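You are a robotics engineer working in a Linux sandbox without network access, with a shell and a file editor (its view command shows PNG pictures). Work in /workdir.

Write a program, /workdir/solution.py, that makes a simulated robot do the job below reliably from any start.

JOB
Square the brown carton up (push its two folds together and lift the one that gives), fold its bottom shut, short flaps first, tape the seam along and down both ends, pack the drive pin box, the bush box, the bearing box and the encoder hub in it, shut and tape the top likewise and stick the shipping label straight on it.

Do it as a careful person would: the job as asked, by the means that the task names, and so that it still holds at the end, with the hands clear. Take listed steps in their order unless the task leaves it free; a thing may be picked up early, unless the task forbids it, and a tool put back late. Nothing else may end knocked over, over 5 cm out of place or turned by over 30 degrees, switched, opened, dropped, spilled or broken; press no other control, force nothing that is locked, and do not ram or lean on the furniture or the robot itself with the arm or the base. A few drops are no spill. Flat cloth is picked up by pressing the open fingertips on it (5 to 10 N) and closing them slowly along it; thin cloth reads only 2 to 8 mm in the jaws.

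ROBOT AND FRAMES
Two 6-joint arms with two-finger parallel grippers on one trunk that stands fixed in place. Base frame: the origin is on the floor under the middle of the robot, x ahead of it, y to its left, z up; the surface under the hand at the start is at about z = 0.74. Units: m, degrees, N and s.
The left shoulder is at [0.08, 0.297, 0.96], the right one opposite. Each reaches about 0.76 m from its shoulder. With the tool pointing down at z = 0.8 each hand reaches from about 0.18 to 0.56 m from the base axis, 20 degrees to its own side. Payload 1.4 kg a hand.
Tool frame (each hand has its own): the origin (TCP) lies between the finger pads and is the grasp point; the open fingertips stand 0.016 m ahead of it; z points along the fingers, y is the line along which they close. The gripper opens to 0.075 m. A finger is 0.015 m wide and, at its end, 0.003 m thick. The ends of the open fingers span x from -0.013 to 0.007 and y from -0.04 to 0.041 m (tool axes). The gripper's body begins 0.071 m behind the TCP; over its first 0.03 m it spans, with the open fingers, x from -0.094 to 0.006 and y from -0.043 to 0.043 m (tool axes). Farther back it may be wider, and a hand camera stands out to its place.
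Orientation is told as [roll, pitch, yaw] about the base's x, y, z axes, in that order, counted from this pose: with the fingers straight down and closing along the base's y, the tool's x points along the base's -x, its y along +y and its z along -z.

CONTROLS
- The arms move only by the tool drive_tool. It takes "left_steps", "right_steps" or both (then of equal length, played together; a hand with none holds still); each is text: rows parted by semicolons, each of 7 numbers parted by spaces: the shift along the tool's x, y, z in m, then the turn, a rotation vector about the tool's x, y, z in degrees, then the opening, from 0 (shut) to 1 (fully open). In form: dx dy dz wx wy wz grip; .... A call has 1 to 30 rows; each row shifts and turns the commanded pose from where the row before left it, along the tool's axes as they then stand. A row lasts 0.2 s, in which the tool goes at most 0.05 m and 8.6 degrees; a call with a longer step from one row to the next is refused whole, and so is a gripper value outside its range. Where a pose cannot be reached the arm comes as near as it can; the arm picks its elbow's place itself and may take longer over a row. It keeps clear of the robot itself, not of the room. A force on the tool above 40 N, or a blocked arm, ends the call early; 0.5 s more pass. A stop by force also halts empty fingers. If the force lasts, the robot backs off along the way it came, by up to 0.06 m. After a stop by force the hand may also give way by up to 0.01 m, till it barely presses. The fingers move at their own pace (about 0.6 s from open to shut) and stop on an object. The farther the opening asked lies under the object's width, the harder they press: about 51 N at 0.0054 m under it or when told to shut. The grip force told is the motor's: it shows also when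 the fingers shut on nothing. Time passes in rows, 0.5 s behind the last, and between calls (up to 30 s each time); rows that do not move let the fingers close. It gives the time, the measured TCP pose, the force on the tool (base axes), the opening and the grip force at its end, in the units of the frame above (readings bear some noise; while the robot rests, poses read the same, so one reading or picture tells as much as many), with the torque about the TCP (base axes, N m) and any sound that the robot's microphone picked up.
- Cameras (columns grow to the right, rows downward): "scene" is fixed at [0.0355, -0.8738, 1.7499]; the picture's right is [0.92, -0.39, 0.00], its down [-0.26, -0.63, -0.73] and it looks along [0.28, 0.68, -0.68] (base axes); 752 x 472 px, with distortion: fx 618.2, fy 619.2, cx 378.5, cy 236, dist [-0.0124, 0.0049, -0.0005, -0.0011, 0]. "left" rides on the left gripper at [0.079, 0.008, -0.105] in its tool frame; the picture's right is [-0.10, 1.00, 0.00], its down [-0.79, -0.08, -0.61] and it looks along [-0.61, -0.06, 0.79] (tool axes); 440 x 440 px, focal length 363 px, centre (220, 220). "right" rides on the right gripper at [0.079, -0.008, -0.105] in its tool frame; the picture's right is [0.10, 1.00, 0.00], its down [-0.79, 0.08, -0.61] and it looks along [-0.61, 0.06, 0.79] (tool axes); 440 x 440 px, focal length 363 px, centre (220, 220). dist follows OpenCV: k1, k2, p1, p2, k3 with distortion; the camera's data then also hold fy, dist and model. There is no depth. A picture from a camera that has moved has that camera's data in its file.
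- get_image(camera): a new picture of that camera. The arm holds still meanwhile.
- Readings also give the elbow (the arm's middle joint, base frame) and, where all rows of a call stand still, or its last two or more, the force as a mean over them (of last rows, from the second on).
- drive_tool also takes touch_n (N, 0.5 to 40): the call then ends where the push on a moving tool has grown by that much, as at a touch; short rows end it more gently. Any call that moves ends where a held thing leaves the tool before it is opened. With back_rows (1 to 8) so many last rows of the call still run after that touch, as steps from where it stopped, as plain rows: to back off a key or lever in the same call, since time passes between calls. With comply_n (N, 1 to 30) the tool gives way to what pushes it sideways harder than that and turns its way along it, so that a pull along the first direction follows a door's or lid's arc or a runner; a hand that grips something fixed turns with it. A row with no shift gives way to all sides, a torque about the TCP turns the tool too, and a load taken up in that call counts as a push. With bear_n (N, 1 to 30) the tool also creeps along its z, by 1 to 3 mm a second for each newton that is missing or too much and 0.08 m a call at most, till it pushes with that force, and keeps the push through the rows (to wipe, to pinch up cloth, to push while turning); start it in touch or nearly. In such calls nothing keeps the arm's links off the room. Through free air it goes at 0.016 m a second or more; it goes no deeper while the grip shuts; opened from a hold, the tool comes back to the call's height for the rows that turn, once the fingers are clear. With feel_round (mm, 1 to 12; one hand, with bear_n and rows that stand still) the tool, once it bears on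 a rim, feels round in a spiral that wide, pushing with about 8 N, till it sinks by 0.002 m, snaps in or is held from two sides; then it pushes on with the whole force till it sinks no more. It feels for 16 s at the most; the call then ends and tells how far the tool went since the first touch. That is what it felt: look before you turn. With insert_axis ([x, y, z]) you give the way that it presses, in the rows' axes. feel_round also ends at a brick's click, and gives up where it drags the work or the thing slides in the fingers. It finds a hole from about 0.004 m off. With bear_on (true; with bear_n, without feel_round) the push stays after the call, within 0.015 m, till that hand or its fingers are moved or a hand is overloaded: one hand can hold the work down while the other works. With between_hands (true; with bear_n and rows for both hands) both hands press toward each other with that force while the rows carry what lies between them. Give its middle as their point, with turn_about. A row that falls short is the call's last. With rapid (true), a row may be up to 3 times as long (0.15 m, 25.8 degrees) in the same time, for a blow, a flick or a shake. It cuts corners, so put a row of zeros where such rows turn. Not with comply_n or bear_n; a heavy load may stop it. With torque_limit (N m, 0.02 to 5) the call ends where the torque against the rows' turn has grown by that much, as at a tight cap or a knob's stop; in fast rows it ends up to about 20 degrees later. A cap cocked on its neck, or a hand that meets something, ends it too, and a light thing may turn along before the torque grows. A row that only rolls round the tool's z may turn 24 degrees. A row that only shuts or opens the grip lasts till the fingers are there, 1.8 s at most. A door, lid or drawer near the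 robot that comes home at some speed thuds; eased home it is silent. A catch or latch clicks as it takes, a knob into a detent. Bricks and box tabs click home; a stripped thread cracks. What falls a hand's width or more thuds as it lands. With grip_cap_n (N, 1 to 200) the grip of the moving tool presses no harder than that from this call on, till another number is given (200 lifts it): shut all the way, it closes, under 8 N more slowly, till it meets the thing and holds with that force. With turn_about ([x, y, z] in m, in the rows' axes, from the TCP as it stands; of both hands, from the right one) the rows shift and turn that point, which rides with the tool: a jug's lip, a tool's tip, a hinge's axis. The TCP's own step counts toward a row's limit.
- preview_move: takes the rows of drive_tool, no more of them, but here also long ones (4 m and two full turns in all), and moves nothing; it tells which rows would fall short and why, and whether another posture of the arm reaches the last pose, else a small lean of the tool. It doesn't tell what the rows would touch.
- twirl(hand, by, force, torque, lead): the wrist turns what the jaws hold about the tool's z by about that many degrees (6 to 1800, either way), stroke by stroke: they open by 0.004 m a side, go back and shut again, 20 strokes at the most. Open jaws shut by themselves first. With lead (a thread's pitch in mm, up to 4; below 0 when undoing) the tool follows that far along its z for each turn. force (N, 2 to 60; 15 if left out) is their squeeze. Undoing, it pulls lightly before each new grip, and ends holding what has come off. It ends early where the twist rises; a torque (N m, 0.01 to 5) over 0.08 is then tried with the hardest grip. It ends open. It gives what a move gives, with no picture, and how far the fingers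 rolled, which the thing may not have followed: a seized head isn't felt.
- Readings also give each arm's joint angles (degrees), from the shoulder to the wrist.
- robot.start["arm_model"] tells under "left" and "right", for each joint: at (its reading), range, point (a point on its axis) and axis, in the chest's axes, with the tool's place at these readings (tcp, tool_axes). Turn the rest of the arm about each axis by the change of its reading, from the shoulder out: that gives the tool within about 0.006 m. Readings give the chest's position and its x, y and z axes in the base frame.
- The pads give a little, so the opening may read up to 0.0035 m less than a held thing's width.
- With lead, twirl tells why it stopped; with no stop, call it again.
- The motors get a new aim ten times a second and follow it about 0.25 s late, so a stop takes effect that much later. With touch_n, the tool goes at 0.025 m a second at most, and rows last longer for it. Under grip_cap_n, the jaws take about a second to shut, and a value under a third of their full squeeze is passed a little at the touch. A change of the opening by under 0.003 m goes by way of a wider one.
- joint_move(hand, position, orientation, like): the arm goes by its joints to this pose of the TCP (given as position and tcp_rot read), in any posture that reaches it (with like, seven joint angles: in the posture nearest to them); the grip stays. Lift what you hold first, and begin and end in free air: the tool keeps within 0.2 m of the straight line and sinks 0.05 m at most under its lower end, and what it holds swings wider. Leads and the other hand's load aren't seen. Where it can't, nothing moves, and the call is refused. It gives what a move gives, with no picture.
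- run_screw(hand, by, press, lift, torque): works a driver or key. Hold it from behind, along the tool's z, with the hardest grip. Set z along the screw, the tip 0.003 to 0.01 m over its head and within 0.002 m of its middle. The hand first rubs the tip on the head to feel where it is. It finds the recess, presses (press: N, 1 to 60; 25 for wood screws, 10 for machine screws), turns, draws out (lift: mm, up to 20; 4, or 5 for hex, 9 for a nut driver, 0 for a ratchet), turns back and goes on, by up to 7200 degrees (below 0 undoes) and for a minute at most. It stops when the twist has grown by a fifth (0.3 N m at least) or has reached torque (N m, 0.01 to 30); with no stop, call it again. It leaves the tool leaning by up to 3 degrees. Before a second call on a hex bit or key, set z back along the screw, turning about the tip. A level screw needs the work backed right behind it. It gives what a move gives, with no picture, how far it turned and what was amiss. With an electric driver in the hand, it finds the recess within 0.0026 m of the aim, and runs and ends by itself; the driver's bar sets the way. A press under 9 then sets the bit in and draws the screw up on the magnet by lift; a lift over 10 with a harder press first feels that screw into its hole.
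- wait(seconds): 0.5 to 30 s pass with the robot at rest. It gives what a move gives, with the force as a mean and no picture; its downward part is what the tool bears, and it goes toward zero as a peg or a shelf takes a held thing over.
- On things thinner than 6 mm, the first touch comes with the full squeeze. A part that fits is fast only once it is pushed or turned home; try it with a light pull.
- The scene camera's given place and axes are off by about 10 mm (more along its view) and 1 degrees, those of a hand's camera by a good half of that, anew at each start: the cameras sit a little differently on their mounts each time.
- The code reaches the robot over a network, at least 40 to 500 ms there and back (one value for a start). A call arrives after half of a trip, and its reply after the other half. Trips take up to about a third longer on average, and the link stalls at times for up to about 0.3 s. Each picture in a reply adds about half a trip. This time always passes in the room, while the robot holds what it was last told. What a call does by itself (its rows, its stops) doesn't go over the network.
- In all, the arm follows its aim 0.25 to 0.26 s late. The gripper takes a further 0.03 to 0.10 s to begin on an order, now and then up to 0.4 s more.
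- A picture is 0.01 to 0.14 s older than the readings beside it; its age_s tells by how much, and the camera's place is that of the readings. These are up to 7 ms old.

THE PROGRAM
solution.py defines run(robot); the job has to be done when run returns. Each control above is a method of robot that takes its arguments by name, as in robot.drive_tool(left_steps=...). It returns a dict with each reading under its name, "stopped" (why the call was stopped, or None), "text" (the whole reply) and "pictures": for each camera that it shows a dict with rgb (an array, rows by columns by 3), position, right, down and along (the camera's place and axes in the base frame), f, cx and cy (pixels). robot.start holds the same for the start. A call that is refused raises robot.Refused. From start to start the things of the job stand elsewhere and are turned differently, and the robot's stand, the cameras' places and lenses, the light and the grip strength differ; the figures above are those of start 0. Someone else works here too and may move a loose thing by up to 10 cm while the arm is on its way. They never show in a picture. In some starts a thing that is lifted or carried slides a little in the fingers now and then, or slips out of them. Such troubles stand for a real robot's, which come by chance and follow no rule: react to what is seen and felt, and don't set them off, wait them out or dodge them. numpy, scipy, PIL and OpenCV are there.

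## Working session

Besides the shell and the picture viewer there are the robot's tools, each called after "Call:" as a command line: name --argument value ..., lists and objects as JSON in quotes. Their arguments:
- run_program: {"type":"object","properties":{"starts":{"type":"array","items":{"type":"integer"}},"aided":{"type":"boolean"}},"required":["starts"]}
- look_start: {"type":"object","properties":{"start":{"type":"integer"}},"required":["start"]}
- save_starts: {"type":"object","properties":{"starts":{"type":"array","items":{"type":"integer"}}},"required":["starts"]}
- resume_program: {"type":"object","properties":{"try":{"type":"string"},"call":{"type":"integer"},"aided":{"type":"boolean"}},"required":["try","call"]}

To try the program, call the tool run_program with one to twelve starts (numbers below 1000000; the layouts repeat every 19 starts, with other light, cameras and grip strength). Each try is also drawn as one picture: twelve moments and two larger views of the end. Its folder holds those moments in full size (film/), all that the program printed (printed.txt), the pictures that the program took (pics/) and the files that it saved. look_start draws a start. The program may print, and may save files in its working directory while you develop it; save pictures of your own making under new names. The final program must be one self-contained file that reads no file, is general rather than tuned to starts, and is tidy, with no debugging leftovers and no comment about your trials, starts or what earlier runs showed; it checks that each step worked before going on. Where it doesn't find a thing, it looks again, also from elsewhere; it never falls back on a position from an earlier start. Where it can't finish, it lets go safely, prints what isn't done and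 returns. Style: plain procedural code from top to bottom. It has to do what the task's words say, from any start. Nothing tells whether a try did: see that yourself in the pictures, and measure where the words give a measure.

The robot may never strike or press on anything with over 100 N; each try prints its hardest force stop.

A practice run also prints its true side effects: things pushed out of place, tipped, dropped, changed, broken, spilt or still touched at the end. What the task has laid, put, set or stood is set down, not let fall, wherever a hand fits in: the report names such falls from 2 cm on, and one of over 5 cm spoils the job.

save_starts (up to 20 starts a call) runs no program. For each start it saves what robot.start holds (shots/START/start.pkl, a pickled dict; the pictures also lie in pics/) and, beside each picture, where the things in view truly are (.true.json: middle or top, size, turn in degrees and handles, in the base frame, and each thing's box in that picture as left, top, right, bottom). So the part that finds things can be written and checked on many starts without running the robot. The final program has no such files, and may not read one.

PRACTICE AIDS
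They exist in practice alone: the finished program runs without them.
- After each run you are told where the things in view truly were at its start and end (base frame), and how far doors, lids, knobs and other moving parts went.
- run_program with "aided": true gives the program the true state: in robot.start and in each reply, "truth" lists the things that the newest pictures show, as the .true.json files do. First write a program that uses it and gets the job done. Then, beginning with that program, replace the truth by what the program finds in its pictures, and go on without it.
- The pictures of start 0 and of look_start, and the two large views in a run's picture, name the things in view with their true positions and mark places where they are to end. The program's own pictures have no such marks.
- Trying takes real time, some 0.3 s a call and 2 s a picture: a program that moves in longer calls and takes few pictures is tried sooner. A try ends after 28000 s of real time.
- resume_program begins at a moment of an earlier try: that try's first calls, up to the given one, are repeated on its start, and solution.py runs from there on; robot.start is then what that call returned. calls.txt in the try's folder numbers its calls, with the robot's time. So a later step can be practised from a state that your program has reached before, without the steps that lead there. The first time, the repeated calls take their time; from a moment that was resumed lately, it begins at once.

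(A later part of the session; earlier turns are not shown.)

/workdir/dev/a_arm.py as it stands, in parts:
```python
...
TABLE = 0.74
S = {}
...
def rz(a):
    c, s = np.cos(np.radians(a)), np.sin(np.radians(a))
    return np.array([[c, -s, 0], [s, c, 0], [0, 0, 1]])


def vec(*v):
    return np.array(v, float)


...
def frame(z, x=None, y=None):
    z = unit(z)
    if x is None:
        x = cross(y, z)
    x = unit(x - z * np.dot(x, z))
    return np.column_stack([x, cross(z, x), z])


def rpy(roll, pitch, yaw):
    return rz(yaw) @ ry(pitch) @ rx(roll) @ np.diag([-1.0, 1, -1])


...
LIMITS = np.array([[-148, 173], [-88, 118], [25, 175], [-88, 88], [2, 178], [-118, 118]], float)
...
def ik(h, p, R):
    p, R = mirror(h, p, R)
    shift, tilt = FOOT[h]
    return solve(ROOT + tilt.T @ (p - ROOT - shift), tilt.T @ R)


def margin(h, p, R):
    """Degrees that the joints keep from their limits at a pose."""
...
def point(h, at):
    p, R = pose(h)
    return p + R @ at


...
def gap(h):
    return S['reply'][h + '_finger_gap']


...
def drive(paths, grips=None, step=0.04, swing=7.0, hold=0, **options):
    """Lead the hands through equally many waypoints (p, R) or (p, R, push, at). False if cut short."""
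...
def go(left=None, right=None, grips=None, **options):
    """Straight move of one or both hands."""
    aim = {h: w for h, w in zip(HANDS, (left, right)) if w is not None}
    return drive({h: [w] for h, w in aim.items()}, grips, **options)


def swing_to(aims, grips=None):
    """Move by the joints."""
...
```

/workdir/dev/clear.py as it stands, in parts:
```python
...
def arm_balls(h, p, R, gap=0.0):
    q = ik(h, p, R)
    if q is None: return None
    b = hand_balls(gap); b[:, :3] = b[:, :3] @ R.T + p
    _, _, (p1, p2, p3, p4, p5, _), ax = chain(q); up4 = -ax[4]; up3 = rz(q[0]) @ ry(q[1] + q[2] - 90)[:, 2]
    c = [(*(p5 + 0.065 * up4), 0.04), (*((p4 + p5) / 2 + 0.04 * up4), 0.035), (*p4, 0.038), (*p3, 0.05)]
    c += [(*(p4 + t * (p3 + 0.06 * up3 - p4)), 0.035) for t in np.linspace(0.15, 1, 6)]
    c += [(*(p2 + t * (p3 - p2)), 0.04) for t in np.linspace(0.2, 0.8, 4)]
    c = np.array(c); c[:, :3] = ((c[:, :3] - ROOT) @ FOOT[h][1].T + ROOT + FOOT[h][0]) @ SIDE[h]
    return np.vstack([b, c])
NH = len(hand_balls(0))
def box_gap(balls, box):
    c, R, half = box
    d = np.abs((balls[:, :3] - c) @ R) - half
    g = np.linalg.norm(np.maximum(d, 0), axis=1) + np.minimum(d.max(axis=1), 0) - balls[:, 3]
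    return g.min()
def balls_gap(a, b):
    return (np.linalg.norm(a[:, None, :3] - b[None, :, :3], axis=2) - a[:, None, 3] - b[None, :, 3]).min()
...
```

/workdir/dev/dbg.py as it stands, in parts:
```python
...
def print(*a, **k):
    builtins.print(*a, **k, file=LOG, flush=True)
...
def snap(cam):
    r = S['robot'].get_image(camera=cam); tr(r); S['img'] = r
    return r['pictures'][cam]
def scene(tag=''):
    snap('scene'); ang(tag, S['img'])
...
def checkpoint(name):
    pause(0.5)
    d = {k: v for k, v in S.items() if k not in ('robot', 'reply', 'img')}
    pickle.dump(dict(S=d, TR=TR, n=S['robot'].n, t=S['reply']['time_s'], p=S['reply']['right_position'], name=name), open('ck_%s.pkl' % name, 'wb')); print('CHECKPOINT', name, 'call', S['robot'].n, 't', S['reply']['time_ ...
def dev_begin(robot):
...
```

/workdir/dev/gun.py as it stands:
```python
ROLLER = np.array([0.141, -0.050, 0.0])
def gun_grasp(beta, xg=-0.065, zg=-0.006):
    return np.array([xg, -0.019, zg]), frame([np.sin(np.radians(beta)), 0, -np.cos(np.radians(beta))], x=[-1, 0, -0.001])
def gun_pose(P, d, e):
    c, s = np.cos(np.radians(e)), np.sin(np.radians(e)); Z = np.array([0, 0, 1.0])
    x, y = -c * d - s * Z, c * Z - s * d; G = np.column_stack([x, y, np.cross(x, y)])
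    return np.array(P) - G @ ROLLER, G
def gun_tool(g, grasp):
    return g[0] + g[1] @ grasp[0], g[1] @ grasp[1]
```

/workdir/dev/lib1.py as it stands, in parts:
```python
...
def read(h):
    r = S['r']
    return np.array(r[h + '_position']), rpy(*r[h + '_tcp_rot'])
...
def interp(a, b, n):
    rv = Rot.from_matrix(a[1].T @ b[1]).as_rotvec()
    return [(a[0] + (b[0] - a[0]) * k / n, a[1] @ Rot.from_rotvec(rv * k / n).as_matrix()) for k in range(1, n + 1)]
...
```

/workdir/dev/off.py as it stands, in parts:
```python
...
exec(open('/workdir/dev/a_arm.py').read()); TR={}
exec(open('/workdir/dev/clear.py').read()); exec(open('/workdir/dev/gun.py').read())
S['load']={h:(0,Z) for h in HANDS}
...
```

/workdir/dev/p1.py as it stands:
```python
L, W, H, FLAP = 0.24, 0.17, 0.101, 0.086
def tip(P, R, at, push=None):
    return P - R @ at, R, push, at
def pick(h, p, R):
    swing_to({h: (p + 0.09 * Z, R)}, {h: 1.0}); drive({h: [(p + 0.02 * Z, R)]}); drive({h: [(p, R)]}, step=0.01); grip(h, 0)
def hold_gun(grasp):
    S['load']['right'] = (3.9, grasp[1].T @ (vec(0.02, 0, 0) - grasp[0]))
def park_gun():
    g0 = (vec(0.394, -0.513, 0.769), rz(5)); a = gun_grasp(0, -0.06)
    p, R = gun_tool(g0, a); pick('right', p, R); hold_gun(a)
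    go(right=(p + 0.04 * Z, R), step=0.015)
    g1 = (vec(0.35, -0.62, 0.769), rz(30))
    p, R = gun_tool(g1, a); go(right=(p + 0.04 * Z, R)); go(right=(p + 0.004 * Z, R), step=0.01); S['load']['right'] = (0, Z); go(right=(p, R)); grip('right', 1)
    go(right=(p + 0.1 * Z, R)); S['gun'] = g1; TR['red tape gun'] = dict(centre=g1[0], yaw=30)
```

Call:
resume_program --try "027_start16" --call 59 --aided true

```text
start 16: the program ran to its end; ended at 149 s after 36 calls; force stops 0; side effects: spares carton back bottom is still touched; spares carton front bottom is still touched; spares gun is still touched; picture: runs/028_start16/film.png
truly, at the start (base frame, m): brown carton middle [0.375, -0.115, 0.742], turned -90.0 degrees; drive pin box middle [0.316, 0.285, 0.755], turned 128.0 degrees; brown carton inside top [0.33, -0.115, 0.828], turned -90.0 degrees; bush box middle [0.241, 0.154, 0.755], turned -159.0 degrees; bearing box middle [0.274, 0.041, 0.75], turned -92.0 degrees; encoder hub middle [0.36, 0.08, 0.753], turned -90.0 degrees; shipping label middle [0.49, 0.13, 0.815], turned -90.0 degrees; brown carton front bottom flap middle [0.281, -0.115, 0.742], turned to 0.0 degrees (shut 90.0, open 0.0); brown carton left bottom flap middle [0.285, -0.08, 0.749], turned to 0.0 degrees (shut 90.0, open 0.0); brown carton left wall middle [0.375, -0.08, 0.749], turned to 2.0 degrees (shut 90.0, open 0.0); brown carton back bottom flap middle [0.281, -0.285, 0.752], turned to 0.0 degrees (shut 90.0, open 0.0); brown carton back wall middle [0.375, -0.285, 0.752], turned to 178.0 degrees (shut 90.0, open 0.0); brown carton left top flap middle [0.465, -0.08, 0.749], turned to 0.0 degrees (shut 90.0, open 0.0); brown carton front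 top flap middle [0.469, -0.115, 0.742], turned to 0.0 degrees (shut 90.0, open 0.0); label feeder middle [0.516, 0.13, 0.777], turned -90.0 degrees; brown carton right bottom flap middle [0.285, -0.32, 0.745], turned to -0.0 degrees (shut 90.0, open 0.0)
truly, at the end (base frame, m): brown carton middle [0.277, -0.185, 0.876], turned -86.0 degrees; drive pin box middle [0.316, 0.285, 0.755], turned 128.0 degrees; brown carton inside top [0.363, -0.179, 0.921], turned -86.0 degrees; bush box middle [0.241, 0.154, 0.755], turned -159.0 degrees; bearing box middle [0.274, 0.041, 0.75], turned -92.0 degrees; shipping label middle [0.49, 0.13, 0.815], turned -90.0 degrees; brown carton left bottom flap middle [0.358, -0.099, 0.922], turned to 91.7 degrees (shut 90.0, open 0.0); brown carton front bottom flap middle [0.32, -0.182, 0.927], turned to 90.4 degrees (shut 90.0, open 0.0); brown carton back bottom flap middle [0.407, -0.173, 0.927], turned to 90.4 degrees (shut 90.0, open 0.0); red tape gun middle [0.369, -0.205, 1.09], turned -83.0 degrees; brown carton left wall middle [0.355, -0.056, 0.876], turned to 90.9 degrees (shut 90.0, open 0.0); brown carton back wall middle [0.45, -0.17, 0.876], turned to 89.1 degrees (shut 90.0, open 0.0); brown carton right bottom flap middle [0.368, -0.256, 0.922], turned to 91.2 degrees (shut 90.0, open 0.0); brown carton left top flap middle [0.355, -0.056, 0.786], turned to 0.0 degrees (shut 90.0, open 0.0); brown carton front top flap middle [0.274, -0.185, 0.783], turned to -3.2 degrees (shut 90.0, open 0.0); brown carton right wall middle [0.372, -0.299, 0.876], turned to 90.9 degrees (shut 90.0, open 0.0)
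truly, parts that move: brown carton front bottom flap turns from 90 (shut) to 0 (open) degrees: 0 at the start, -2.6 to 90.4 on the way, 90.4 at the end; brown carton left bottom flap turns from 90 (shut) to 0 (open) degrees: 0 at the start, 0 to 160.2 on the way, 91.7 at the end; brown carton left wall turns from 90 (shut) to 0 (open) degrees: 2 at the start, 2 to 91 on the way, 90.9 at the end; brown carton back bottom flap turns from 90 (shut) to 0 (open) degrees: 0 at the start, -2.2 to 90.4 on the way, 90.4 at the end; brown carton back wall turns from 90 (shut) to 0 (open) degrees: 178 at the start, 89 to 178 on the way, 89.1 at the end; brown carton left top flap turns from 90 (shut) to 0 (open) degrees: 0 at the start, 0 to 0 on the way, 0 at the end; brown carton front top flap turns from 90 (shut) to 0 (open) degrees: 0 at the start, -3.2 to 2.1 on the way, -3.2 at the end; brown carton right bottom flap turns from 90 (shut) to 0 (open) degrees: -0 at the start, -0 to 156.2 on the way, 91.2 at the end
```

```bash
cd /workdir; ./L 200 | grep -v "wall 9"; ls $(ls -d runs/*/ | tail -1)/pics/*.png | xargs -n1 basename | tr '\n' ' '
```

```text
RESUME ../027_start16/ck_long.pkl 0.04 102.9
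{'name': 'red tape gun', 'centre': [0.352, -0.62, 0.769], 'size': [0.307, 0.125, 0.058], 'yaw': 30.0, 'tilt': 0, 'foot_top_z': [0.74, 0.798], 'handles': [[0.279, -0.682, 0.769]]}
grasp gap 0.0218 F 54 model [ 0.35  -0.619  0.771] true ([0.351, -0.62, 0.769], 30.0, 0)
up gap 0.0218 F 54 model [ 0.351 -0.625  0.963] true ([0.351, -0.622, 0.962], 30.0, 1)
[ 0.363 -0.178  0.876] 4.0
sw gap 0.0218 F 53 model [ 0.364 -0.514  1.005] true ([0.367, -0.516, 1.002], 71.0, 33)
sw gap 0.0218 F 54 model [ 0.361 -0.455  1.014] true ([0.365, -0.456, 1.013], 103.0, 65)
sw gap 0.0218 F 54 model [ 0.375 -0.42   1.038] true ([0.379, -0.421, 1.039], -89.0, 90)
near gap 0.0218 F 54 model [ 0.373 -0.36   1.021] true ([0.376, -0.36, 1.019], -89.0, 89)
CHECKPOINT ready call 86 t 133.0
press gap 0.0218 F 54 model [ 0.374 -0.338  1.025] true ([0.376, -0.337, 1.024], -82.0, 91)
press t137 l [ 0.35  -0.125  0.943] e [-2  1 -2] [0 0 0] F [-2  0 15] g0.045 [ 52  31  79  34  69 -28]
press t137 r [ 0.377 -0.309  1.076] e [-1  2 -1] [0 0 1] F [ 1 -8 -1] g0.022 [ -2 -41 135  12  86 -10]
  >> call 90 heard: rip, rip
  >> call 92 heard: rip, rip
  >> call 93 heard: rip, rip, rip
top gap 0.0218 F 54 model [ 0.367 -0.205  1.091] true ([0.369, -0.205, 1.09], -83.0, 91)
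top t149 l [ 0.351 -0.125  0.942] e [-2  2 -2] [0 0 0] F [ 0 -1 16] g0.045 [ 52  31  78  35  69 -28]
top t149 r [ 0.369 -0.168  1.136] e [1 2 0] [0 0 1] F [-1 -2  3] g0.022 [ 42 -26 114  25 130  -1]
['brown carton', 'inside', 'bush box', 'bearing box', 'left bottom flap', 'front bottom flap', 'back bottom flap', 'red tape gun', 'left wall', 'back wall', 'right bottom flap', 'left top flap', 'fron
081_scene.png 088_scene.png 089_right.png 092_scene.png 093_right.png 094_scene.png 096_scene.png 097_right.png 099_scene.png 100_right.png 102_scene.png 103_right.png 105_scene.png 106_right.png 110_scene.png 112_scene.png 116_scene.png 117_right.png 
```

```bash
cd /workdir; CROP=250,60,610,420 ./M 3 1.15 '11,16p'
```

```text
(no output)
```

View /workdir/v/a.png

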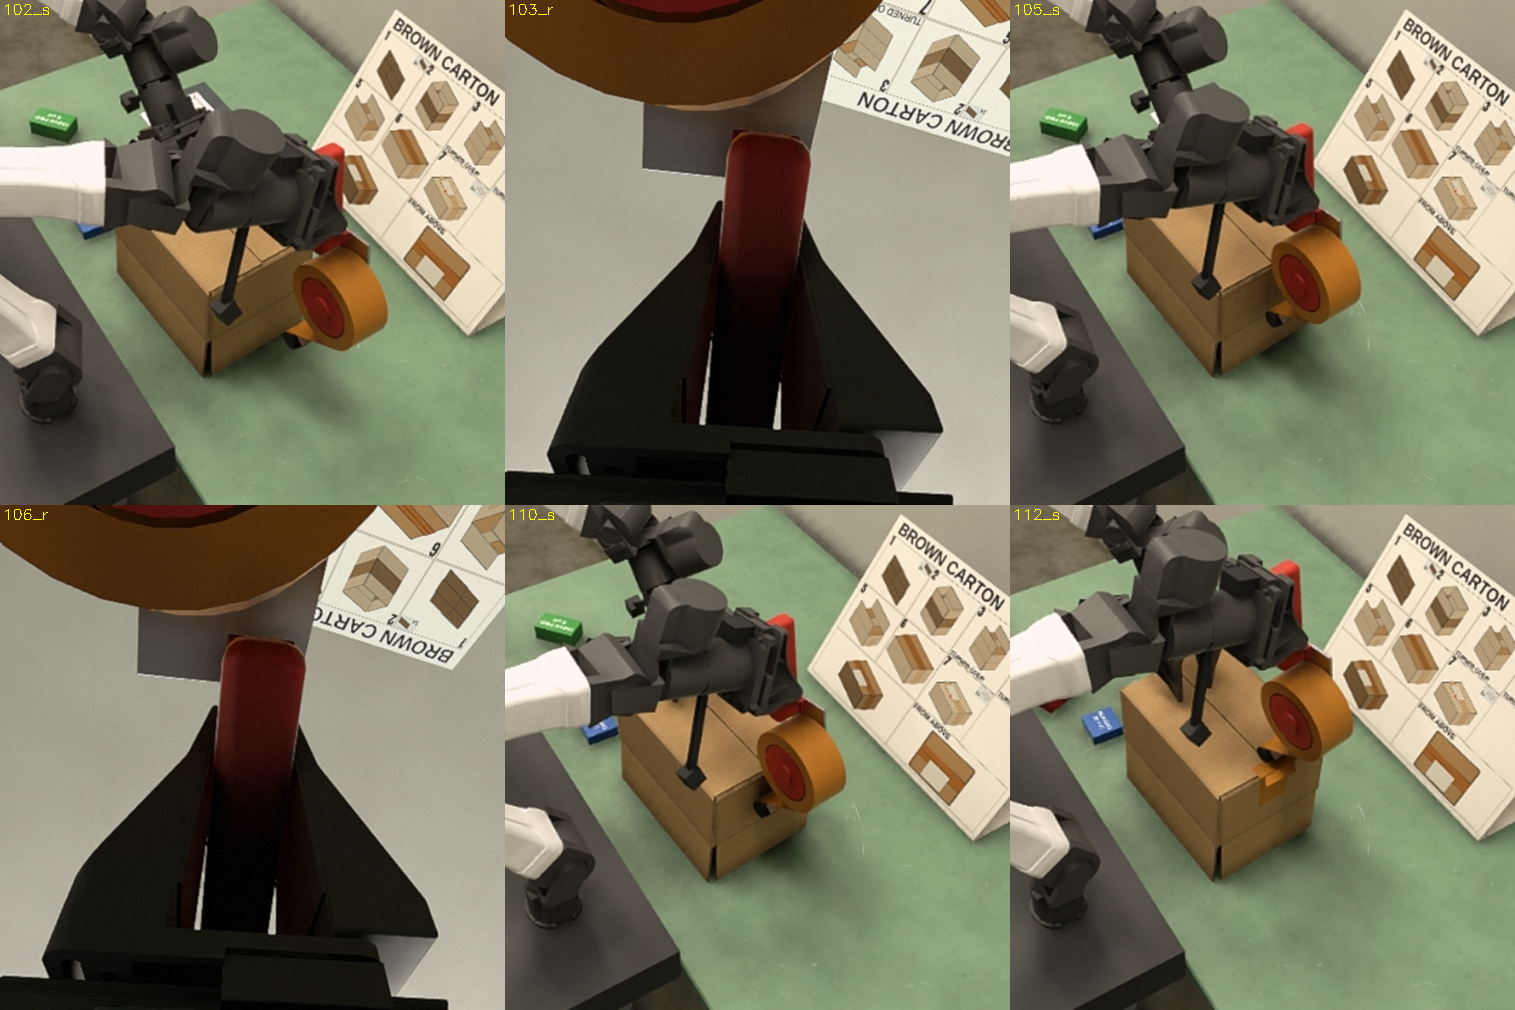

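```bash
cd /workdir; CROP=310,130,530,350 ./M 2 1.7 '16,17p'
```

```text
(no output)
```

View /workdir/v/a.png

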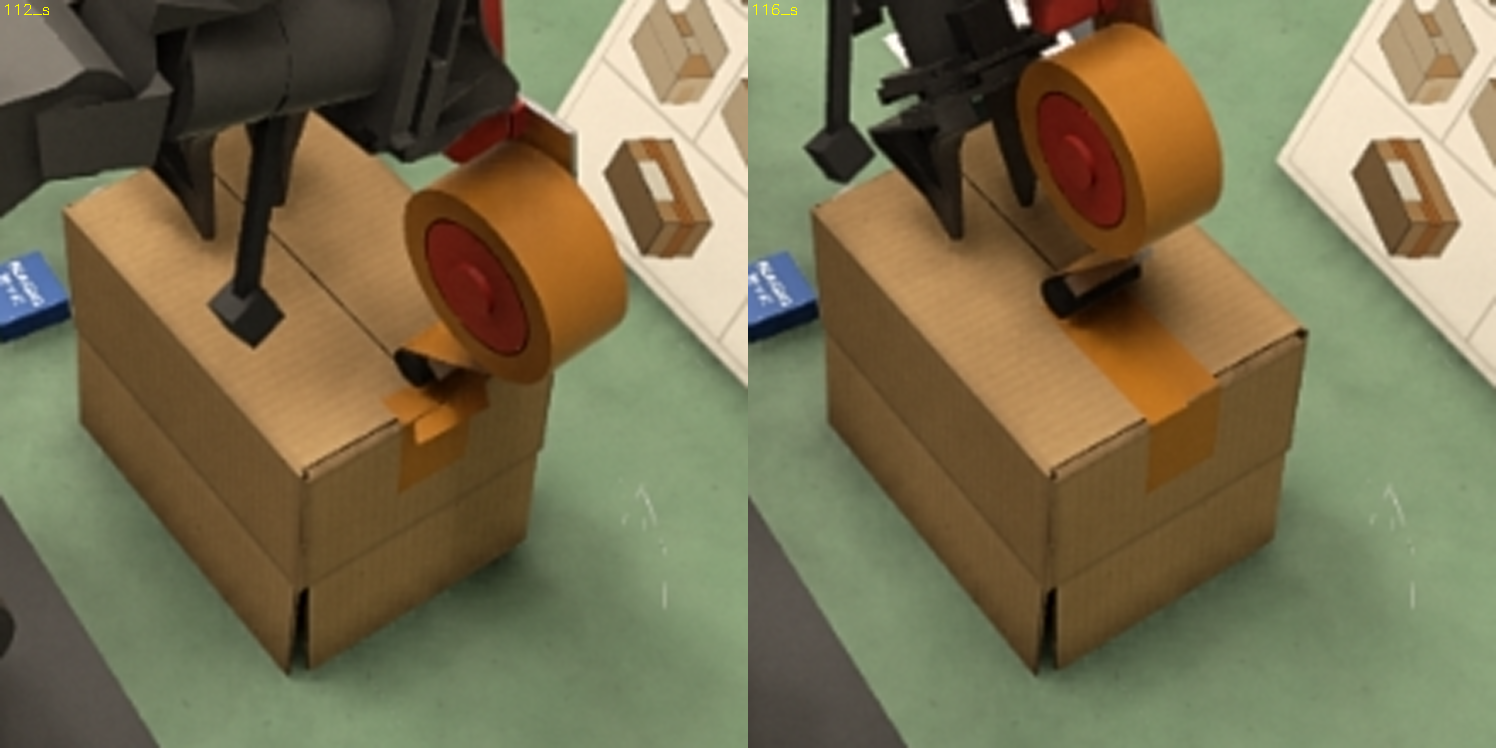

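```bash
cd /workdir; python3 - <<'E'
s=open('dev/clear.py').read()
s=s.replace("    return np.vstack([b, c])\n","""    if h == 'right' and S['load'][h][0] > 3 and 'b' in S:
        G = R @ S['b'][1].T; o = p - G @ S['b'][0]
        g = np.array([(x, -0.019, 0, 0.018) for x in (-0.14, -0.11, -0.08, -0.04)] + [(0.035 + 0.03 * np.cos(a), 0.008 + 0.03 * np.sin(a), 0, 0.03) for a in np.arange(6) * 1.047] + [(0.09, -0.025, z, 0.012) for z in (-0.02, 0.02)] + [(0.138, -0.046, z, 0.012) for z in (-0.02, 0.02)])
        g[:, :3] = g[:, :3] @ G.T + o
        return np.vstack([b, c[:4], g, c[4:]])
    return np.vstack([b, c])
""")
open('dev/clear.py','w').write(s)
E
cat > dev/f7.py <<'E'
def run(robot):
    ck = dev_begin(robot); top = TABLE + 0.188; S['obst'] = {}
    get = (lambda: (vec(0.363, -0.178, 0), 4)) if 'runs_dry' in os.getcwd() else true_pose
    c, yaw = get(); print(c, yaw); C = rz(yaw)
    b = S['b']; d = C[:, 1]; at = b[1].T @ (ROLLER - b[0])
    Wp = lambda s, z, e, F=None: (*gun_tool(gun_pose(vec(c[0], c[1], top) + s * d + z * Z, d, e), b), F, at)
    def say(tag):
        P = point('right', at) - vec(c[0], c[1], top); print(tag, 't%.0f' % S['reply']['time_s'], 'roller', (P @ C * 1000).round(), 'F', (np.array(S['reply']['right_ft_force']) @ C).round(1), 'T', S['reply']['right_ft_torque'], 'gap', gap('right'))
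    if ck == 'ready':
        go(right=Wp(-0.136, -0.055, 80, 6 * d), step=0.006); say('press')
        go(right=Wp(-0.136, 0, 80, 6 * d + Z), step=0.008); say('up')
        drive({'right': [Wp(-0.124 - 0.012 * np.cos(a), 0.012 * np.sin(a), 80, 6 * (np.cos(a) * d - np.sin(a) * Z)) for a in np.linspace(0, np.pi / 2, 5)]}, step=0.008)
        go(right=Wp(-0.03, 0.014, 75, -8 * Z + d), step=0.01); say('top')
        p, R = S['goal']['left']; go(left=(p + 0.03 * Z + 0.02 * d, R), step=0.015); scene('left up'); swing_to({'left': (vec(0.28, 0.36, 1.0), rpy(0, 0, 0))}); scene('left off')
        drive({'right': [Wp(s, 0.014, np.interp(s, (-0.03, 0.11), (75, 38)), -8 * Z + d) for s in np.linspace(-0.03, 0.11, 8)]}, step=0.01, swing=3); say('far'); scene()
        checkpoint('far')
    drive({'right': [Wp(0.124 + 0.012 * np.sin(a), 0.012 * np.cos(a), 38, -6 * np.cos(a) * Z - 2 * np.sin(a) * d) for a in np.linspace(0, np.pi / 2, 5)]}, step=0.006); say('edge'); scene()
    go(right=Wp(0.134, -0.06, 38, -2 * d - 2 * Z), step=0.006); say('down'); scene(); checkpoint('down')
    for e, z in ((48, -0.06), (58, -0.062), (68, -0.066), (68, -0.08)):
        go(right=Wp(0.138 + 0.001 * max(0, e - 50) * 0.45, z, e, -2 * Z), step=0.006, swing=3); say('e%d' % e); scene()
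    go(right=Wp(0.19, -0.08, 60), step=0.006); say('away'); scene()
E
./mk.sh dev/a_arm.py dev/dbg.py dev/clear.py dev/gun.py dev/p1.py dev/p2.py dev/f7.py; ./D 16 runs/028_start16/ck_ready.pkl
```

```text
dry ok t=45
```

Call:
resume_program --try "028_start16" --call 86 --aided true

```text
start 16: the program ran to its end; ended at 176 s after 28 calls; force stops 0; side effects: spares gun is still touched; picture: runs/029_start16/film.png
truly, at the start (base frame, m): brown carton middle [0.375, -0.115, 0.742], turned -90.0 degrees; drive pin box middle [0.316, 0.285, 0.755], turned 128.0 degrees; brown carton inside top [0.33, -0.115, 0.828], turned -90.0 degrees; bush box middle [0.241, 0.154, 0.755], turned -159.0 degrees; bearing box middle [0.274, 0.041, 0.75], turned -92.0 degrees; encoder hub middle [0.36, 0.08, 0.753], turned -90.0 degrees; shipping label middle [0.49, 0.13, 0.815], turned -90.0 degrees; brown carton front bottom flap middle [0.281, -0.115, 0.742], turned to 0.0 degrees (shut 90.0, open 0.0); brown carton left bottom flap middle [0.285, -0.08, 0.749], turned to 0.0 degrees (shut 90.0, open 0.0); brown carton left wall middle [0.375, -0.08, 0.749], turned to 2.0 degrees (shut 90.0, open 0.0); brown carton back bottom flap middle [0.281, -0.285, 0.752], turned to 0.0 degrees (shut 90.0, open 0.0); brown carton back wall middle [0.375, -0.285, 0.752], turned to 178.0 degrees (shut 90.0, open 0.0); brown carton left top flap middle [0.465, -0.08, 0.749], turned to 0.0 degrees (shut 90.0, open 0.0); brown carton front top flap middle [0.469, -0.115, 0.742], turned to 0.0 degrees (shut 90.0, open 0.0); label feeder middle [0.516, 0.13, 0.777], turned -90.0 degrees; brown carton right bottom flap middle [0.285, -0.32, 0.745], turned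 to -0.0 degrees (shut 90.0, open 0.0)
truly, at the end (base frame, m): brown carton middle [0.272, -0.194, 0.876], turned -86.0 degrees; drive pin box middle [0.316, 0.285, 0.755], turned 128.0 degrees; brown carton inside top [0.358, -0.189, 0.921], turned -86.0 degrees; bush box middle [0.241, 0.154, 0.755], turned -159.0 degrees; bearing box middle [0.274, 0.041, 0.75], turned -92.0 degrees; encoder hub middle [0.36, 0.08, 0.753], turned -90.0 degrees; shipping label middle [0.49, 0.13, 0.815], turned -90.0 degrees; red tape gun middle [0.35, -0.021, 1.057], turned -87.0 degrees; brown carton left bottom flap middle [0.354, -0.109, 0.922], turned to 91.7 degrees (shut 90.0, open 0.0); brown carton left wall middle [0.351, -0.066, 0.876], turned to 90.9 degrees (shut 90.0, open 0.0); brown carton back bottom flap middle [0.402, -0.183, 0.927], turned to 90.3 degrees (shut 90.0, open 0.0); brown carton front bottom flap middle [0.315, -0.192, 0.927], turned to 90.4 degrees (shut 90.0, open 0.0); brown carton back wall middle [0.445, -0.181, 0.876], turned to 89.1 degrees (shut 90.0, open 0.0); brown carton right bottom flap middle [0.362, -0.266, 0.922], turned to 91.1 degrees (shut 90.0, open 0.0); label feeder middle [0.516, 0.13, 0.777], turned -90.0 degrees; brown carton front top flap middle [0.272, -0.194, 0.783], turned to 0.7 degrees (shut 90.0, open 0.0)
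truly, parts that move: brown carton front bottom flap turns from 90 (shut) to 0 (open) degrees: 0 at the start, 0 to 90.4 on the way, 90.4 at the end; brown carton left bottom flap turns from 90 (shut) to 0 (open) degrees: 0 at the start, 0 to 91.7 on the way, 91.7 at the end; brown carton left wall turns from 90 (shut) to 0 (open) degrees: 2 at the start, 2 to 91 on the way, 90.9 at the end; brown carton back bottom flap turns from 90 (shut) to 0 (open) degrees: 0 at the start, 0 to 90.4 on the way, 90.3 at the end; brown carton back wall turns from 90 (shut) to 0 (open) degrees: 178 at the start, 89 to 178 on the way, 89.1 at the end; brown carton left top flap turns from 90 (shut) to 0 (open) degrees: 0 at the start, 0 to 0 on the way, 0 at the end; brown carton front top flap turns from 90 (shut) to 0 (open) degrees: 0 at the start, -3.2 to 0.7 on the way, 0.7 at the end; brown carton right bottom flap turns from 90 (shut) to 0 (open) degrees: -0 at the start, -0 to 91.1 on the way, 91.1 at the end
```

```bash
cd /workdir; ./L 200 | sed 's/wall 9[0-9] bot.lrfb.//'; CROP=230,50,530,350 ./M 4 0.9 '3,20p' scene
```

```text
RESUME ../028_start16/ck_ready.pkl 0.02 133.0
      92,91,90,90 top ?,-0,-3,6 ([0.277, -0.186, 0.876], -86.0, 90)
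[ 0.363 -0.178  0.876] 4.0
press t136 roller [  -2. -136.  -56.] F [-0.1 -6.7 -3.1] T [-1.24, 0.0, -0.03] gap 0.0218
  >> call 89 heard: rip, rip
up t138 roller [  19. -103.   14.] F [-1.7 -0.9 -1.7] T [0.05, 0.04, -0.08] gap 0.0218
  >> call 90 heard: rip
  >> call 91 heard: rip, rip
top t143 roller [  1. -25.  13.] F [-1.8 -2.4  3.1] T [-0.2, 0.21, 0.04] gap 0.0218
    left up  92,91,90,90 top ?,?,-3,5 ([0.276, -0.185, 0.876], -86.0, 90)
    left off  92,91,90,90 top ?,?,-3,5 ([0.276, -0.185, 0.876], -86.0, 90)
  >> call 97 heard: rip
far t157 roller [  3. 111.  15.] F [ 1.9 -4.9  3.4] T [-1.04, -0.2, 0.12] gap 0.0218
      92,91,90,90 top ?,?,0,2 ([0.272, -0.186, 0.876], -86.0, 90)
CHECKPOINT far call 99 t 158.3
edge t160 roller [ -5. 118.  10.] F [-0.2  3.9 -2.9] T [0.31, 0.05, 0.04] gap 0.0218
      92,91,90,90 top ?,?,?,2 ([0.273, -0.194, 0.876], -86.0, 90)
  >> call 102 heard: rip, rip
down t164 roller [-4. 69. 16.] F [-0.9  3.5  5.3] T [-1.01, 0.11, 0.01] gap 0.0218
      92,91,90,90 top ?,?,?,2 ([0.273, -0.194, 0.876], -86.0, 90)
CHECKPOINT down call 104 t 165.2
e48 t167 roller [-2. 57. 17.] F [-0.8  4.5  8.4] T [-1.53, 0.09, -0.04] gap 0.022
      92,91,90,90 top ?,?,?,2 ([0.273, -0.194, 0.876], -86.0, 90)
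  >> call 107 heard: rip
e58 t169 roller [-2. 36. 15.] F [-0.3  3.6 13.5] T [-1.85, 0.1, -0.11] gap 0.0222
      92,91,90,90 top ?,?,0,2 ([0.273, -0.194, 0.876], -86.0, 90)
  >> call 109 heard: rip
e68 t171 roller [-4. 11. 13.] F [ 0.3  3.8 17.3] T [-2.32, 0.21, -0.08] gap 0.0227
      92,91,90,90 top ?,?,?,2 ([0.273, -0.194, 0.876], -86.0, 90)
  >> call 111 heard: rip
e68 t173 roller [-11. -10.  12.] F [ 0.6  3.2 20.4] T [-2.98, 0.17, 0.08] gap 0.0231
      92,91,90,90 top ?,?,?,2 ([0.272, -0.194, 0.876], -86.0, 90)
  >> call 113 heard: rip, rip
away t176 roller [ 1. 71.  9.] F [ 1.5 -4.5  9.1] T [-1.94, 0.03, 0.19] gap 0.0231
      92,91,90,90 top ?,?,?,2 ([0.272, -0.194, 0.876], -86.0, 90)
```

View /workdir/v/a.png

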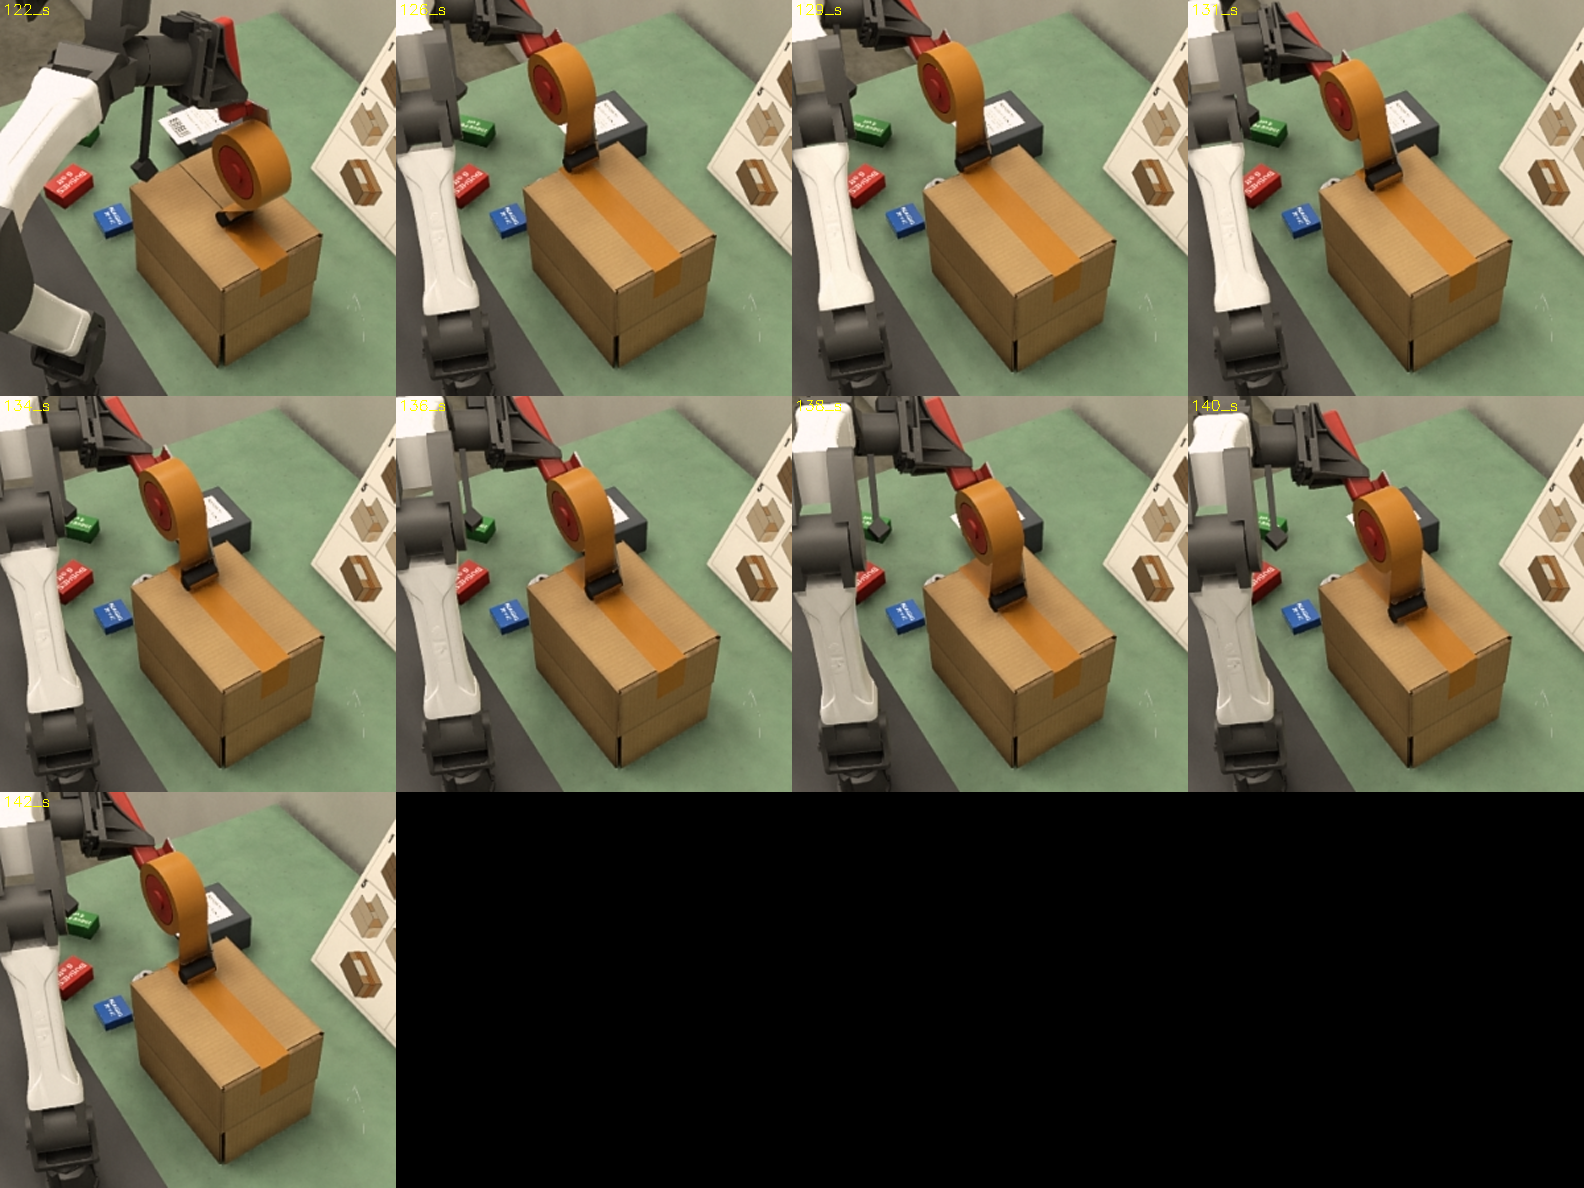

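```bash
cd /workdir; cat dev/off.py
cat > /tmp/s.py <<'E'
exec(open('/workdir/dev/off.py').read())
import itertools
b = gun_grasp(20, -0.055); b = (b[0], b[1] @ rz(180)); S['b']=b; S['load']={'left':(0,Z),'right':(3.9,Z)}
rng=np.random.default_rng(0)
for c,yaw,top in [((.363,-.178),4,.928),((.363,-.178),4,.841),((.40,-.22),8,.928),((.40,-.22),8,.841)]:
    C=rz(yaw); d=C[:,1]; n=C[:,0]; o=vec(*c,top)
    RB=[]
    for s,z,e in [(.05,.014,60),(.11,.014,40),(.15,.01,38),(.136,-.06,38),(.145,-.06,65),(.18,-.07,55)]:
        RB.append(arm_balls('right',*gun_tool(gun_pose(o+s*d+z*Z,d,e),b),.022))
    RB=np.vstack(RB)
    def score(x):
        u,s,az,el,ro=x
        if abs(u)>.075 or abs(s)>.11 or el<20: return -1
        z=rz(az)@vec(np.cos(np.radians(el)),0,-np.sin(np.radians(el)))
        R=frame(z,x=rz(az)@vec(np.sin(np.radians(el)),0,np.cos(np.radians(el))))@rz(ro)
        p=o+u*n+s*d-R@vec(0,0,.016)+.003*Z
        m=margin('left',p,R)
        if m<6: return -.5+m/1000
        B=arm_balls('left',p,R)
        return min(balls_gap(B,RB), 3*box_gap(B[np.r_[8:14,16:30,38:44,46:len(B)]],(o-.05*Z,C,vec(.089,.124,.05)))+.03)
    res=[]
    for k in range(3000):
        x=vec(rng.uniform(-.075,.075),rng.uniform(-.11,.11),rng.uniform(-180,0),rng.uniform(20,90),rng.uniform(-180,180)); res.append((score(x),x))
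    res.sort(key=lambda r:-r[0])
    for v,x in res[:3]:
        for k in range(400):
            y=x+rng.normal(size=5)*vec(.01,.01,5,4,8)*rng.random(); w=score(y)
            if w>v: v,x=w,y
        print(c,top,round(v,3),x.round(3))
E
OMP_NUM_THREADS=1 timeout 500 python3 /tmp/s.py
```

```text
import numpy as np, os, itertools
exec(open('/workdir/dev/a_arm.py').read()); TR={}
exec(open('/workdir/dev/clear.py').read()); exec(open('/workdir/dev/gun.py').read())
S['load']={h:(0,Z) for h in HANDS}
L, W, H, FLAP = 0.24, 0.17, 0.101, 0.086
np.set_printoptions(precision=3, suppress=True, linewidth=170)Traceback (most recent call last):
  File "/tmp/s.py", line 10, in <module>
    RB=np.vstack(RB)
    return _nx.concatenate(arrs, 0, dtype=dtype, casting=casting)
           ~~~~~~~~~~~~~~~^^^^^^^^^^^^^^^^^^^^^^^^^^^^^^^^^^^^^^^
ValueError: all the input array dimensions except for the concatenation axis must match exactly, but along dimension 1, the array at index 0 has size 4 and the array at index 2 has size 1
```

```bash
cd /workdir; cat > /tmp/s2.py <<'E'
exec(open('/workdir/dev/off.py').read())
for beta in (20,10):
  b = gun_grasp(beta, -0.055); b = (b[0], b[1] @ rz(180))
  for top in (.928,.841):
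    for c,yaw in [((.363,-.178),4),((.363,-.178),15),((.37,-.23),5),((.37,-.23),15),((.40,-.22),8),((.42,-.22),8),((.42,-.27),8),((.42,-.27),20)]:
        C=rz(yaw); d=C[:,1]; o=vec(*c,top); out=[]
        for s,z,e in [(-.16,-.06,85),(-.136,.01,80),(-.03,.014,75),(.11,.014,40),(.15,.01,40),(.136,-.06,40),(.145,-.06,65),(.18,-.07,55)]:
            w=gun_tool(gun_pose(o+s*d+z*Z,d,e),b); q=ik('right',*w)
            m=margin('right',*w); j='-' if q is None else int(np.argmin(np.minimum(q-LIMITS[:,0],LIMITS[:,1]-q)))+1
            out.append('%4.0f(%s)'%(m,j))
        print(beta,top,c,yaw,*out)
E
OMP_NUM_THREADS=1 timeout 500 python3 /tmp/s2.py
```

```text
20 0.928 (0.363, -0.178) 4   39(3)   52(2)   53(5)   14(5)    3(3)   14(5)   25(5)   19(5)
20 0.928 (0.363, -0.178) 15   44(3)   58(3)   56(3)   17(5)   16(5)   16(5)   30(5)   22(5)
20 0.928 (0.37, -0.23) 5   43(3)   56(3)   55(2)   16(5)   15(5)   15(5)   28(5)   21(5)
20 0.928 (0.37, -0.23) 15   49(5)   58(5)   53(2)   19(5)   17(5)   17(5)   33(5)   24(5)
20 0.928 (0.4, -0.22) 8   47(3)   60(3)   59(3)   19(5)   18(5)   18(5)   33(5)   24(5)
20 0.928 (0.42, -0.22) 8   50(3)   63(3)   61(3)   21(5)   19(5)   20(5)   35(5)   26(5)
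20 0.928 (0.42, -0.27) 8   53(5)   62(5)   60(3)   24(5)   21(5)   22(5)   39(5)   28(5)
20 0.928 (0.42, -0.27) 20   43(5)   50(5)   60(3)   30(5)   26(5)   27(5)   46(3)   33(5)
20 0.841 (0.363, -0.178) 4   20(3)   33(3)   39(3)   14(5)   13(5)   14(5)   25(5)   19(5)
20 0.841 (0.363, -0.178) 15   26(3)   36(3)   36(3)   17(5)   15(5)   16(5)   29(5)   21(5)
20 0.841 (0.37, -0.23) 5   25(3)   35(3)   35(3)   16(5)   15(5)   15(5)   28(5)   21(5)
20 0.841 (0.37, -0.23) 15   32(3)   40(3)   34(3)   19(5)   17(5)   17(5)   33(5)   23(5)
20 0.841 (0.4, -0.22) 8   30(3)   40(3)   38(3)   19(5)   17(5)   18(5)   32(5)   24(5)
20 0.841 (0.42, -0.22) 8   34(3)   42(3)   41(3)   21(5)   19(5)   19(5)   35(5)   25(5)
20 0.841 (0.42, -0.27) 8   39(3)   45(3)   39(3)   24(5)   21(5)   22(5)   39(5)   28(5)
20 0.841 (0.42, -0.27) 20   43(5)   50(5)   39(3)   29(5)   25(5)   26(5)   30(3)   33(5)
10 0.928 (0.363, -0.178) 4   29(3)   44(3)   48(3)   14(5)   13(5)   13(5)   22(5)   16(5)
10 0.928 (0.363, -0.178) 15   34(3)   47(3)   46(3)   19(5)   17(5)   17(5)   28(5)   21(5)
10 0.928 (0.37, -0.23) 5   33(3)   46(3)   45(3)   18(5)   16(5)   16(5)   27(5)   19(5)
10 0.928 (0.37, -0.23) 15   39(3)   49(3)   45(3)   22(5)   19(5)   20(5)   33(5)   23(5)
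10 0.928 (0.4, -0.22) 8   37(3)   49(3)   48(3)   23(5)   20(5)   20(5)   32(5)   24(5)
10 0.928 (0.42, -0.22) 8   40(3)   51(3)   50(3)   25(5)   22(5)   23(5)   35(5)   26(5)
10 0.928 (0.42, -0.27) 8   44(3)   54(3)   48(3)   29(5)   25(5)   26(5)   40(5)   29(5)
10 0.928 (0.42, -0.27) 20   37(5)   43(5)   49(3)   36(5)   31(5)   32(5)   35(3)   36(5)
10 0.841 (0.363, -0.178) 4   10(3)   23(3)   28(3)   14(5)   13(5)   13(5)   21(5)   16(5)
10 0.841 (0.363, -0.178) 15   17(3)   26(3)   26(3)   19(5)   16(5)   17(5)   28(5)   20(5)
10 0.841 (0.37, -0.23) 5   16(3)   26(3)   25(3)   17(5)   15(5)   16(5)   26(5)   19(5)
10 0.841 (0.37, -0.23) 15   24(3)   30(3)   24(3)   22(5)   19(5)   19(5)   29(3)   23(5)
10 0.841 (0.4, -0.22) 8   22(3)   30(3)   28(3)   22(5)   20(5)   20(5)   32(5)   23(5)
10 0.841 (0.42, -0.22) 8   25(3)   32(3)   30(3)   25(5)   22(5)   23(5)   34(5)   26(5)
10 0.841 (0.42, -0.27) 8   31(3)   35(3)   29(3)   28(5)   25(5)   25(5)   33(3)   29(5)
10 0.841 (0.42, -0.27) 20   37(5)   43(5)   30(3)   31(3)   30(5)   29(3)   20(3)   29(3)
```

```bash
cd /workdir; sed -i 's/for c,yaw,top in .*/for c,yaw,top in [((.37,-.22),4,.928),((.37,-.22),4,.841),((.41,-.22),12,.928),((.41,-.22),12,.841)]:/; s/(.15,.01,38)/(.145,.01,40)/; s/,38)/,40)/g' /tmp/s.py; OMP_NUM_THREADS=1 timeout 500 python3 /tmp/s.py
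```

```text
(0.37, -0.22) 0.928 0.01 [ -0.065   0.061 -28.556  27.661 -36.976]
(0.37, -0.22) 0.928 0.008 [  -0.031   -0.103  -34.175   24.094 -122.969]
(0.37, -0.22) 0.928 0.016 [ -0.008  -0.096 -27.45   21.505 -77.374]
(0.37, -0.22) 0.841 0.001 [ -0.056  -0.094  -7.763  20.56  135.636]
(0.37, -0.22) 0.841 0.021 [ -0.035  -0.099 -26.321  20.708 -76.881]
(0.37, -0.22) 0.841 0.001 [ -0.075   0.051 -29.114  28.257 -48.565]
(0.41, -0.22) 0.928 -0.001 [ -0.075   0.098 -30.553  20.152 -54.53 ]
(0.41, -0.22) 0.928 -0.006 [ -0.075   0.029 -13.149  20.631 -36.265]
(0.41, -0.22) 0.928 -0.009 [  -0.071    0.11   -18.859   20.152 -107.881]
(0.41, -0.22) 0.841 -0.007 [   0.054    0.109 -106.33    31.104   19.727]
(0.41, -0.22) 0.841 -0.002 [ -0.073  -0.036 -12.138  20.072 -69.786]
(0.41, -0.22) 0.841 -0.018 [   0.02     0.108 -112.391   22.854   17.753]
```

```bash
cd /workdir; cat >> dev/p1.py <<'E'
MOUNT = {'left': (vec(0.079, 0.008, -0.105), frame(vec(-0.61, -0.06, 0.79), x=vec(-0.10, 1, 0))), 'right': (vec(0.079, -0.008, -0.105), frame(vec(-0.61, 0.06, 0.79), x=vec(0.10, 1, 0)))}
def view_pose(h, eye, target, spins=range(-180, 180, 15)):
    m, M = MOUNT[h]; best = []
    for spin in spins:
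        R = frame(np.subtract(target, eye), x=Y + 0.001 * X) @ rz(spin) @ M.T; p = eye - R @ m
        best.append((margin(h, p, R), spin, p, R))
    return max(best, key=lambda b: b[:2])[2:]
E
cat > dev/f7.py <<'E'
def run(robot):
    ck = dev_begin(robot); top = TABLE + 0.188; S['obst'] = {}
    c, yaw = vec(0.359, -0.18, 0), 4; C = rz(yaw)
    b = S['b']; d = C[:, 1]; at = b[1].T @ (ROLLER - b[0])
    Wp = lambda s, z, e, F=None: (*gun_tool(gun_pose(vec(c[0], c[1], top) + s * d + z * Z, d, e), b), F, at)
    def say(tag):
        scene(); snap('left'); P = point('right', at) - vec(c[0], c[1], top); print(tag, 't%.0f' % S['reply']['time_s'], 'roller', (P @ C * 1000).round(), 'F', (np.array(S['reply']['right_ft_force']) @ C).round(1), 'T', S['reply']['right_ft_torque'], 'gap', gap('right'))
    swing_to({'left': view_pose('left', vec(0.2, 0.2, 0.93), vec(0.36, -0.05, 0.9))})
    for s in (0.125, 0.14):
        go(right=Wp(s, 0.012, 42, -6 * Z + 3 * d), step=0.006); say('s%.3f' % s)
    go(right=Wp(0.14, -0.02, 42, -3 * Z), step=0.006); say('over')
    go(right=Wp(0.133, -0.06, 40, -2 * Z - d), step=0.006); say('down'); checkpoint('down')
    for e, z in ((50, -0.06), (60, -0.062), (70, -0.066), (70, -0.08)):
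        go(right=Wp(0.138 + 0.001 * max(0, e - 50) * 0.45, z, e, -2 * Z), step=0.006, swing=3); say('e%d' % e)
    go(right=Wp(0.18, -0.08, 65), step=0.006); say('away')
E
./mk.sh dev/a_arm.py dev/dbg.py dev/clear.py dev/gun.py dev/p1.py dev/p2.py dev/f7.py; ./D 16 runs/029_start16/ck_far.pkl
```

```text
dry ok t=27
HIT call 1 {'arms': -20}
HIT call 2 {'arms': -14}
HIT call 5 {'arms': -28}
HIT call 8 {'arms': -41}
HIT call 11 {'arms': -49}
HIT call 15 {'arms': -10}
```

```bash
cd /workdir; sed -i 's/vec(0.2, 0.2, 0.93), vec(0.36, -0.05, 0.9)/vec(0.42, 0.32, 0.90), vec(0.36, -0.05, 0.9)/' dev/f7.py; ./mk.sh dev/a_arm.py dev/dbg.py dev/clear.py dev/gun.py dev/p1.py dev/p2.py dev/f7.py; ./D 16 runs/029_start16/ck_far.pkl
```

```text
dry ok t=28
HIT call 5 {'arms': -7}
```

```bash
cd /workdir; sed -i 's/vec(0.42, 0.32, 0.90)/vec(0.42, 0.35, 0.89)/' dev/f7.py; ./mk.sh dev/a_arm.py dev/dbg.py dev/clear.py dev/gun.py dev/p1.py dev/p2.py dev/f7.py; ./D 16 runs/029_start16/ck_far.pkl
```

```text
dry ok t=29
```

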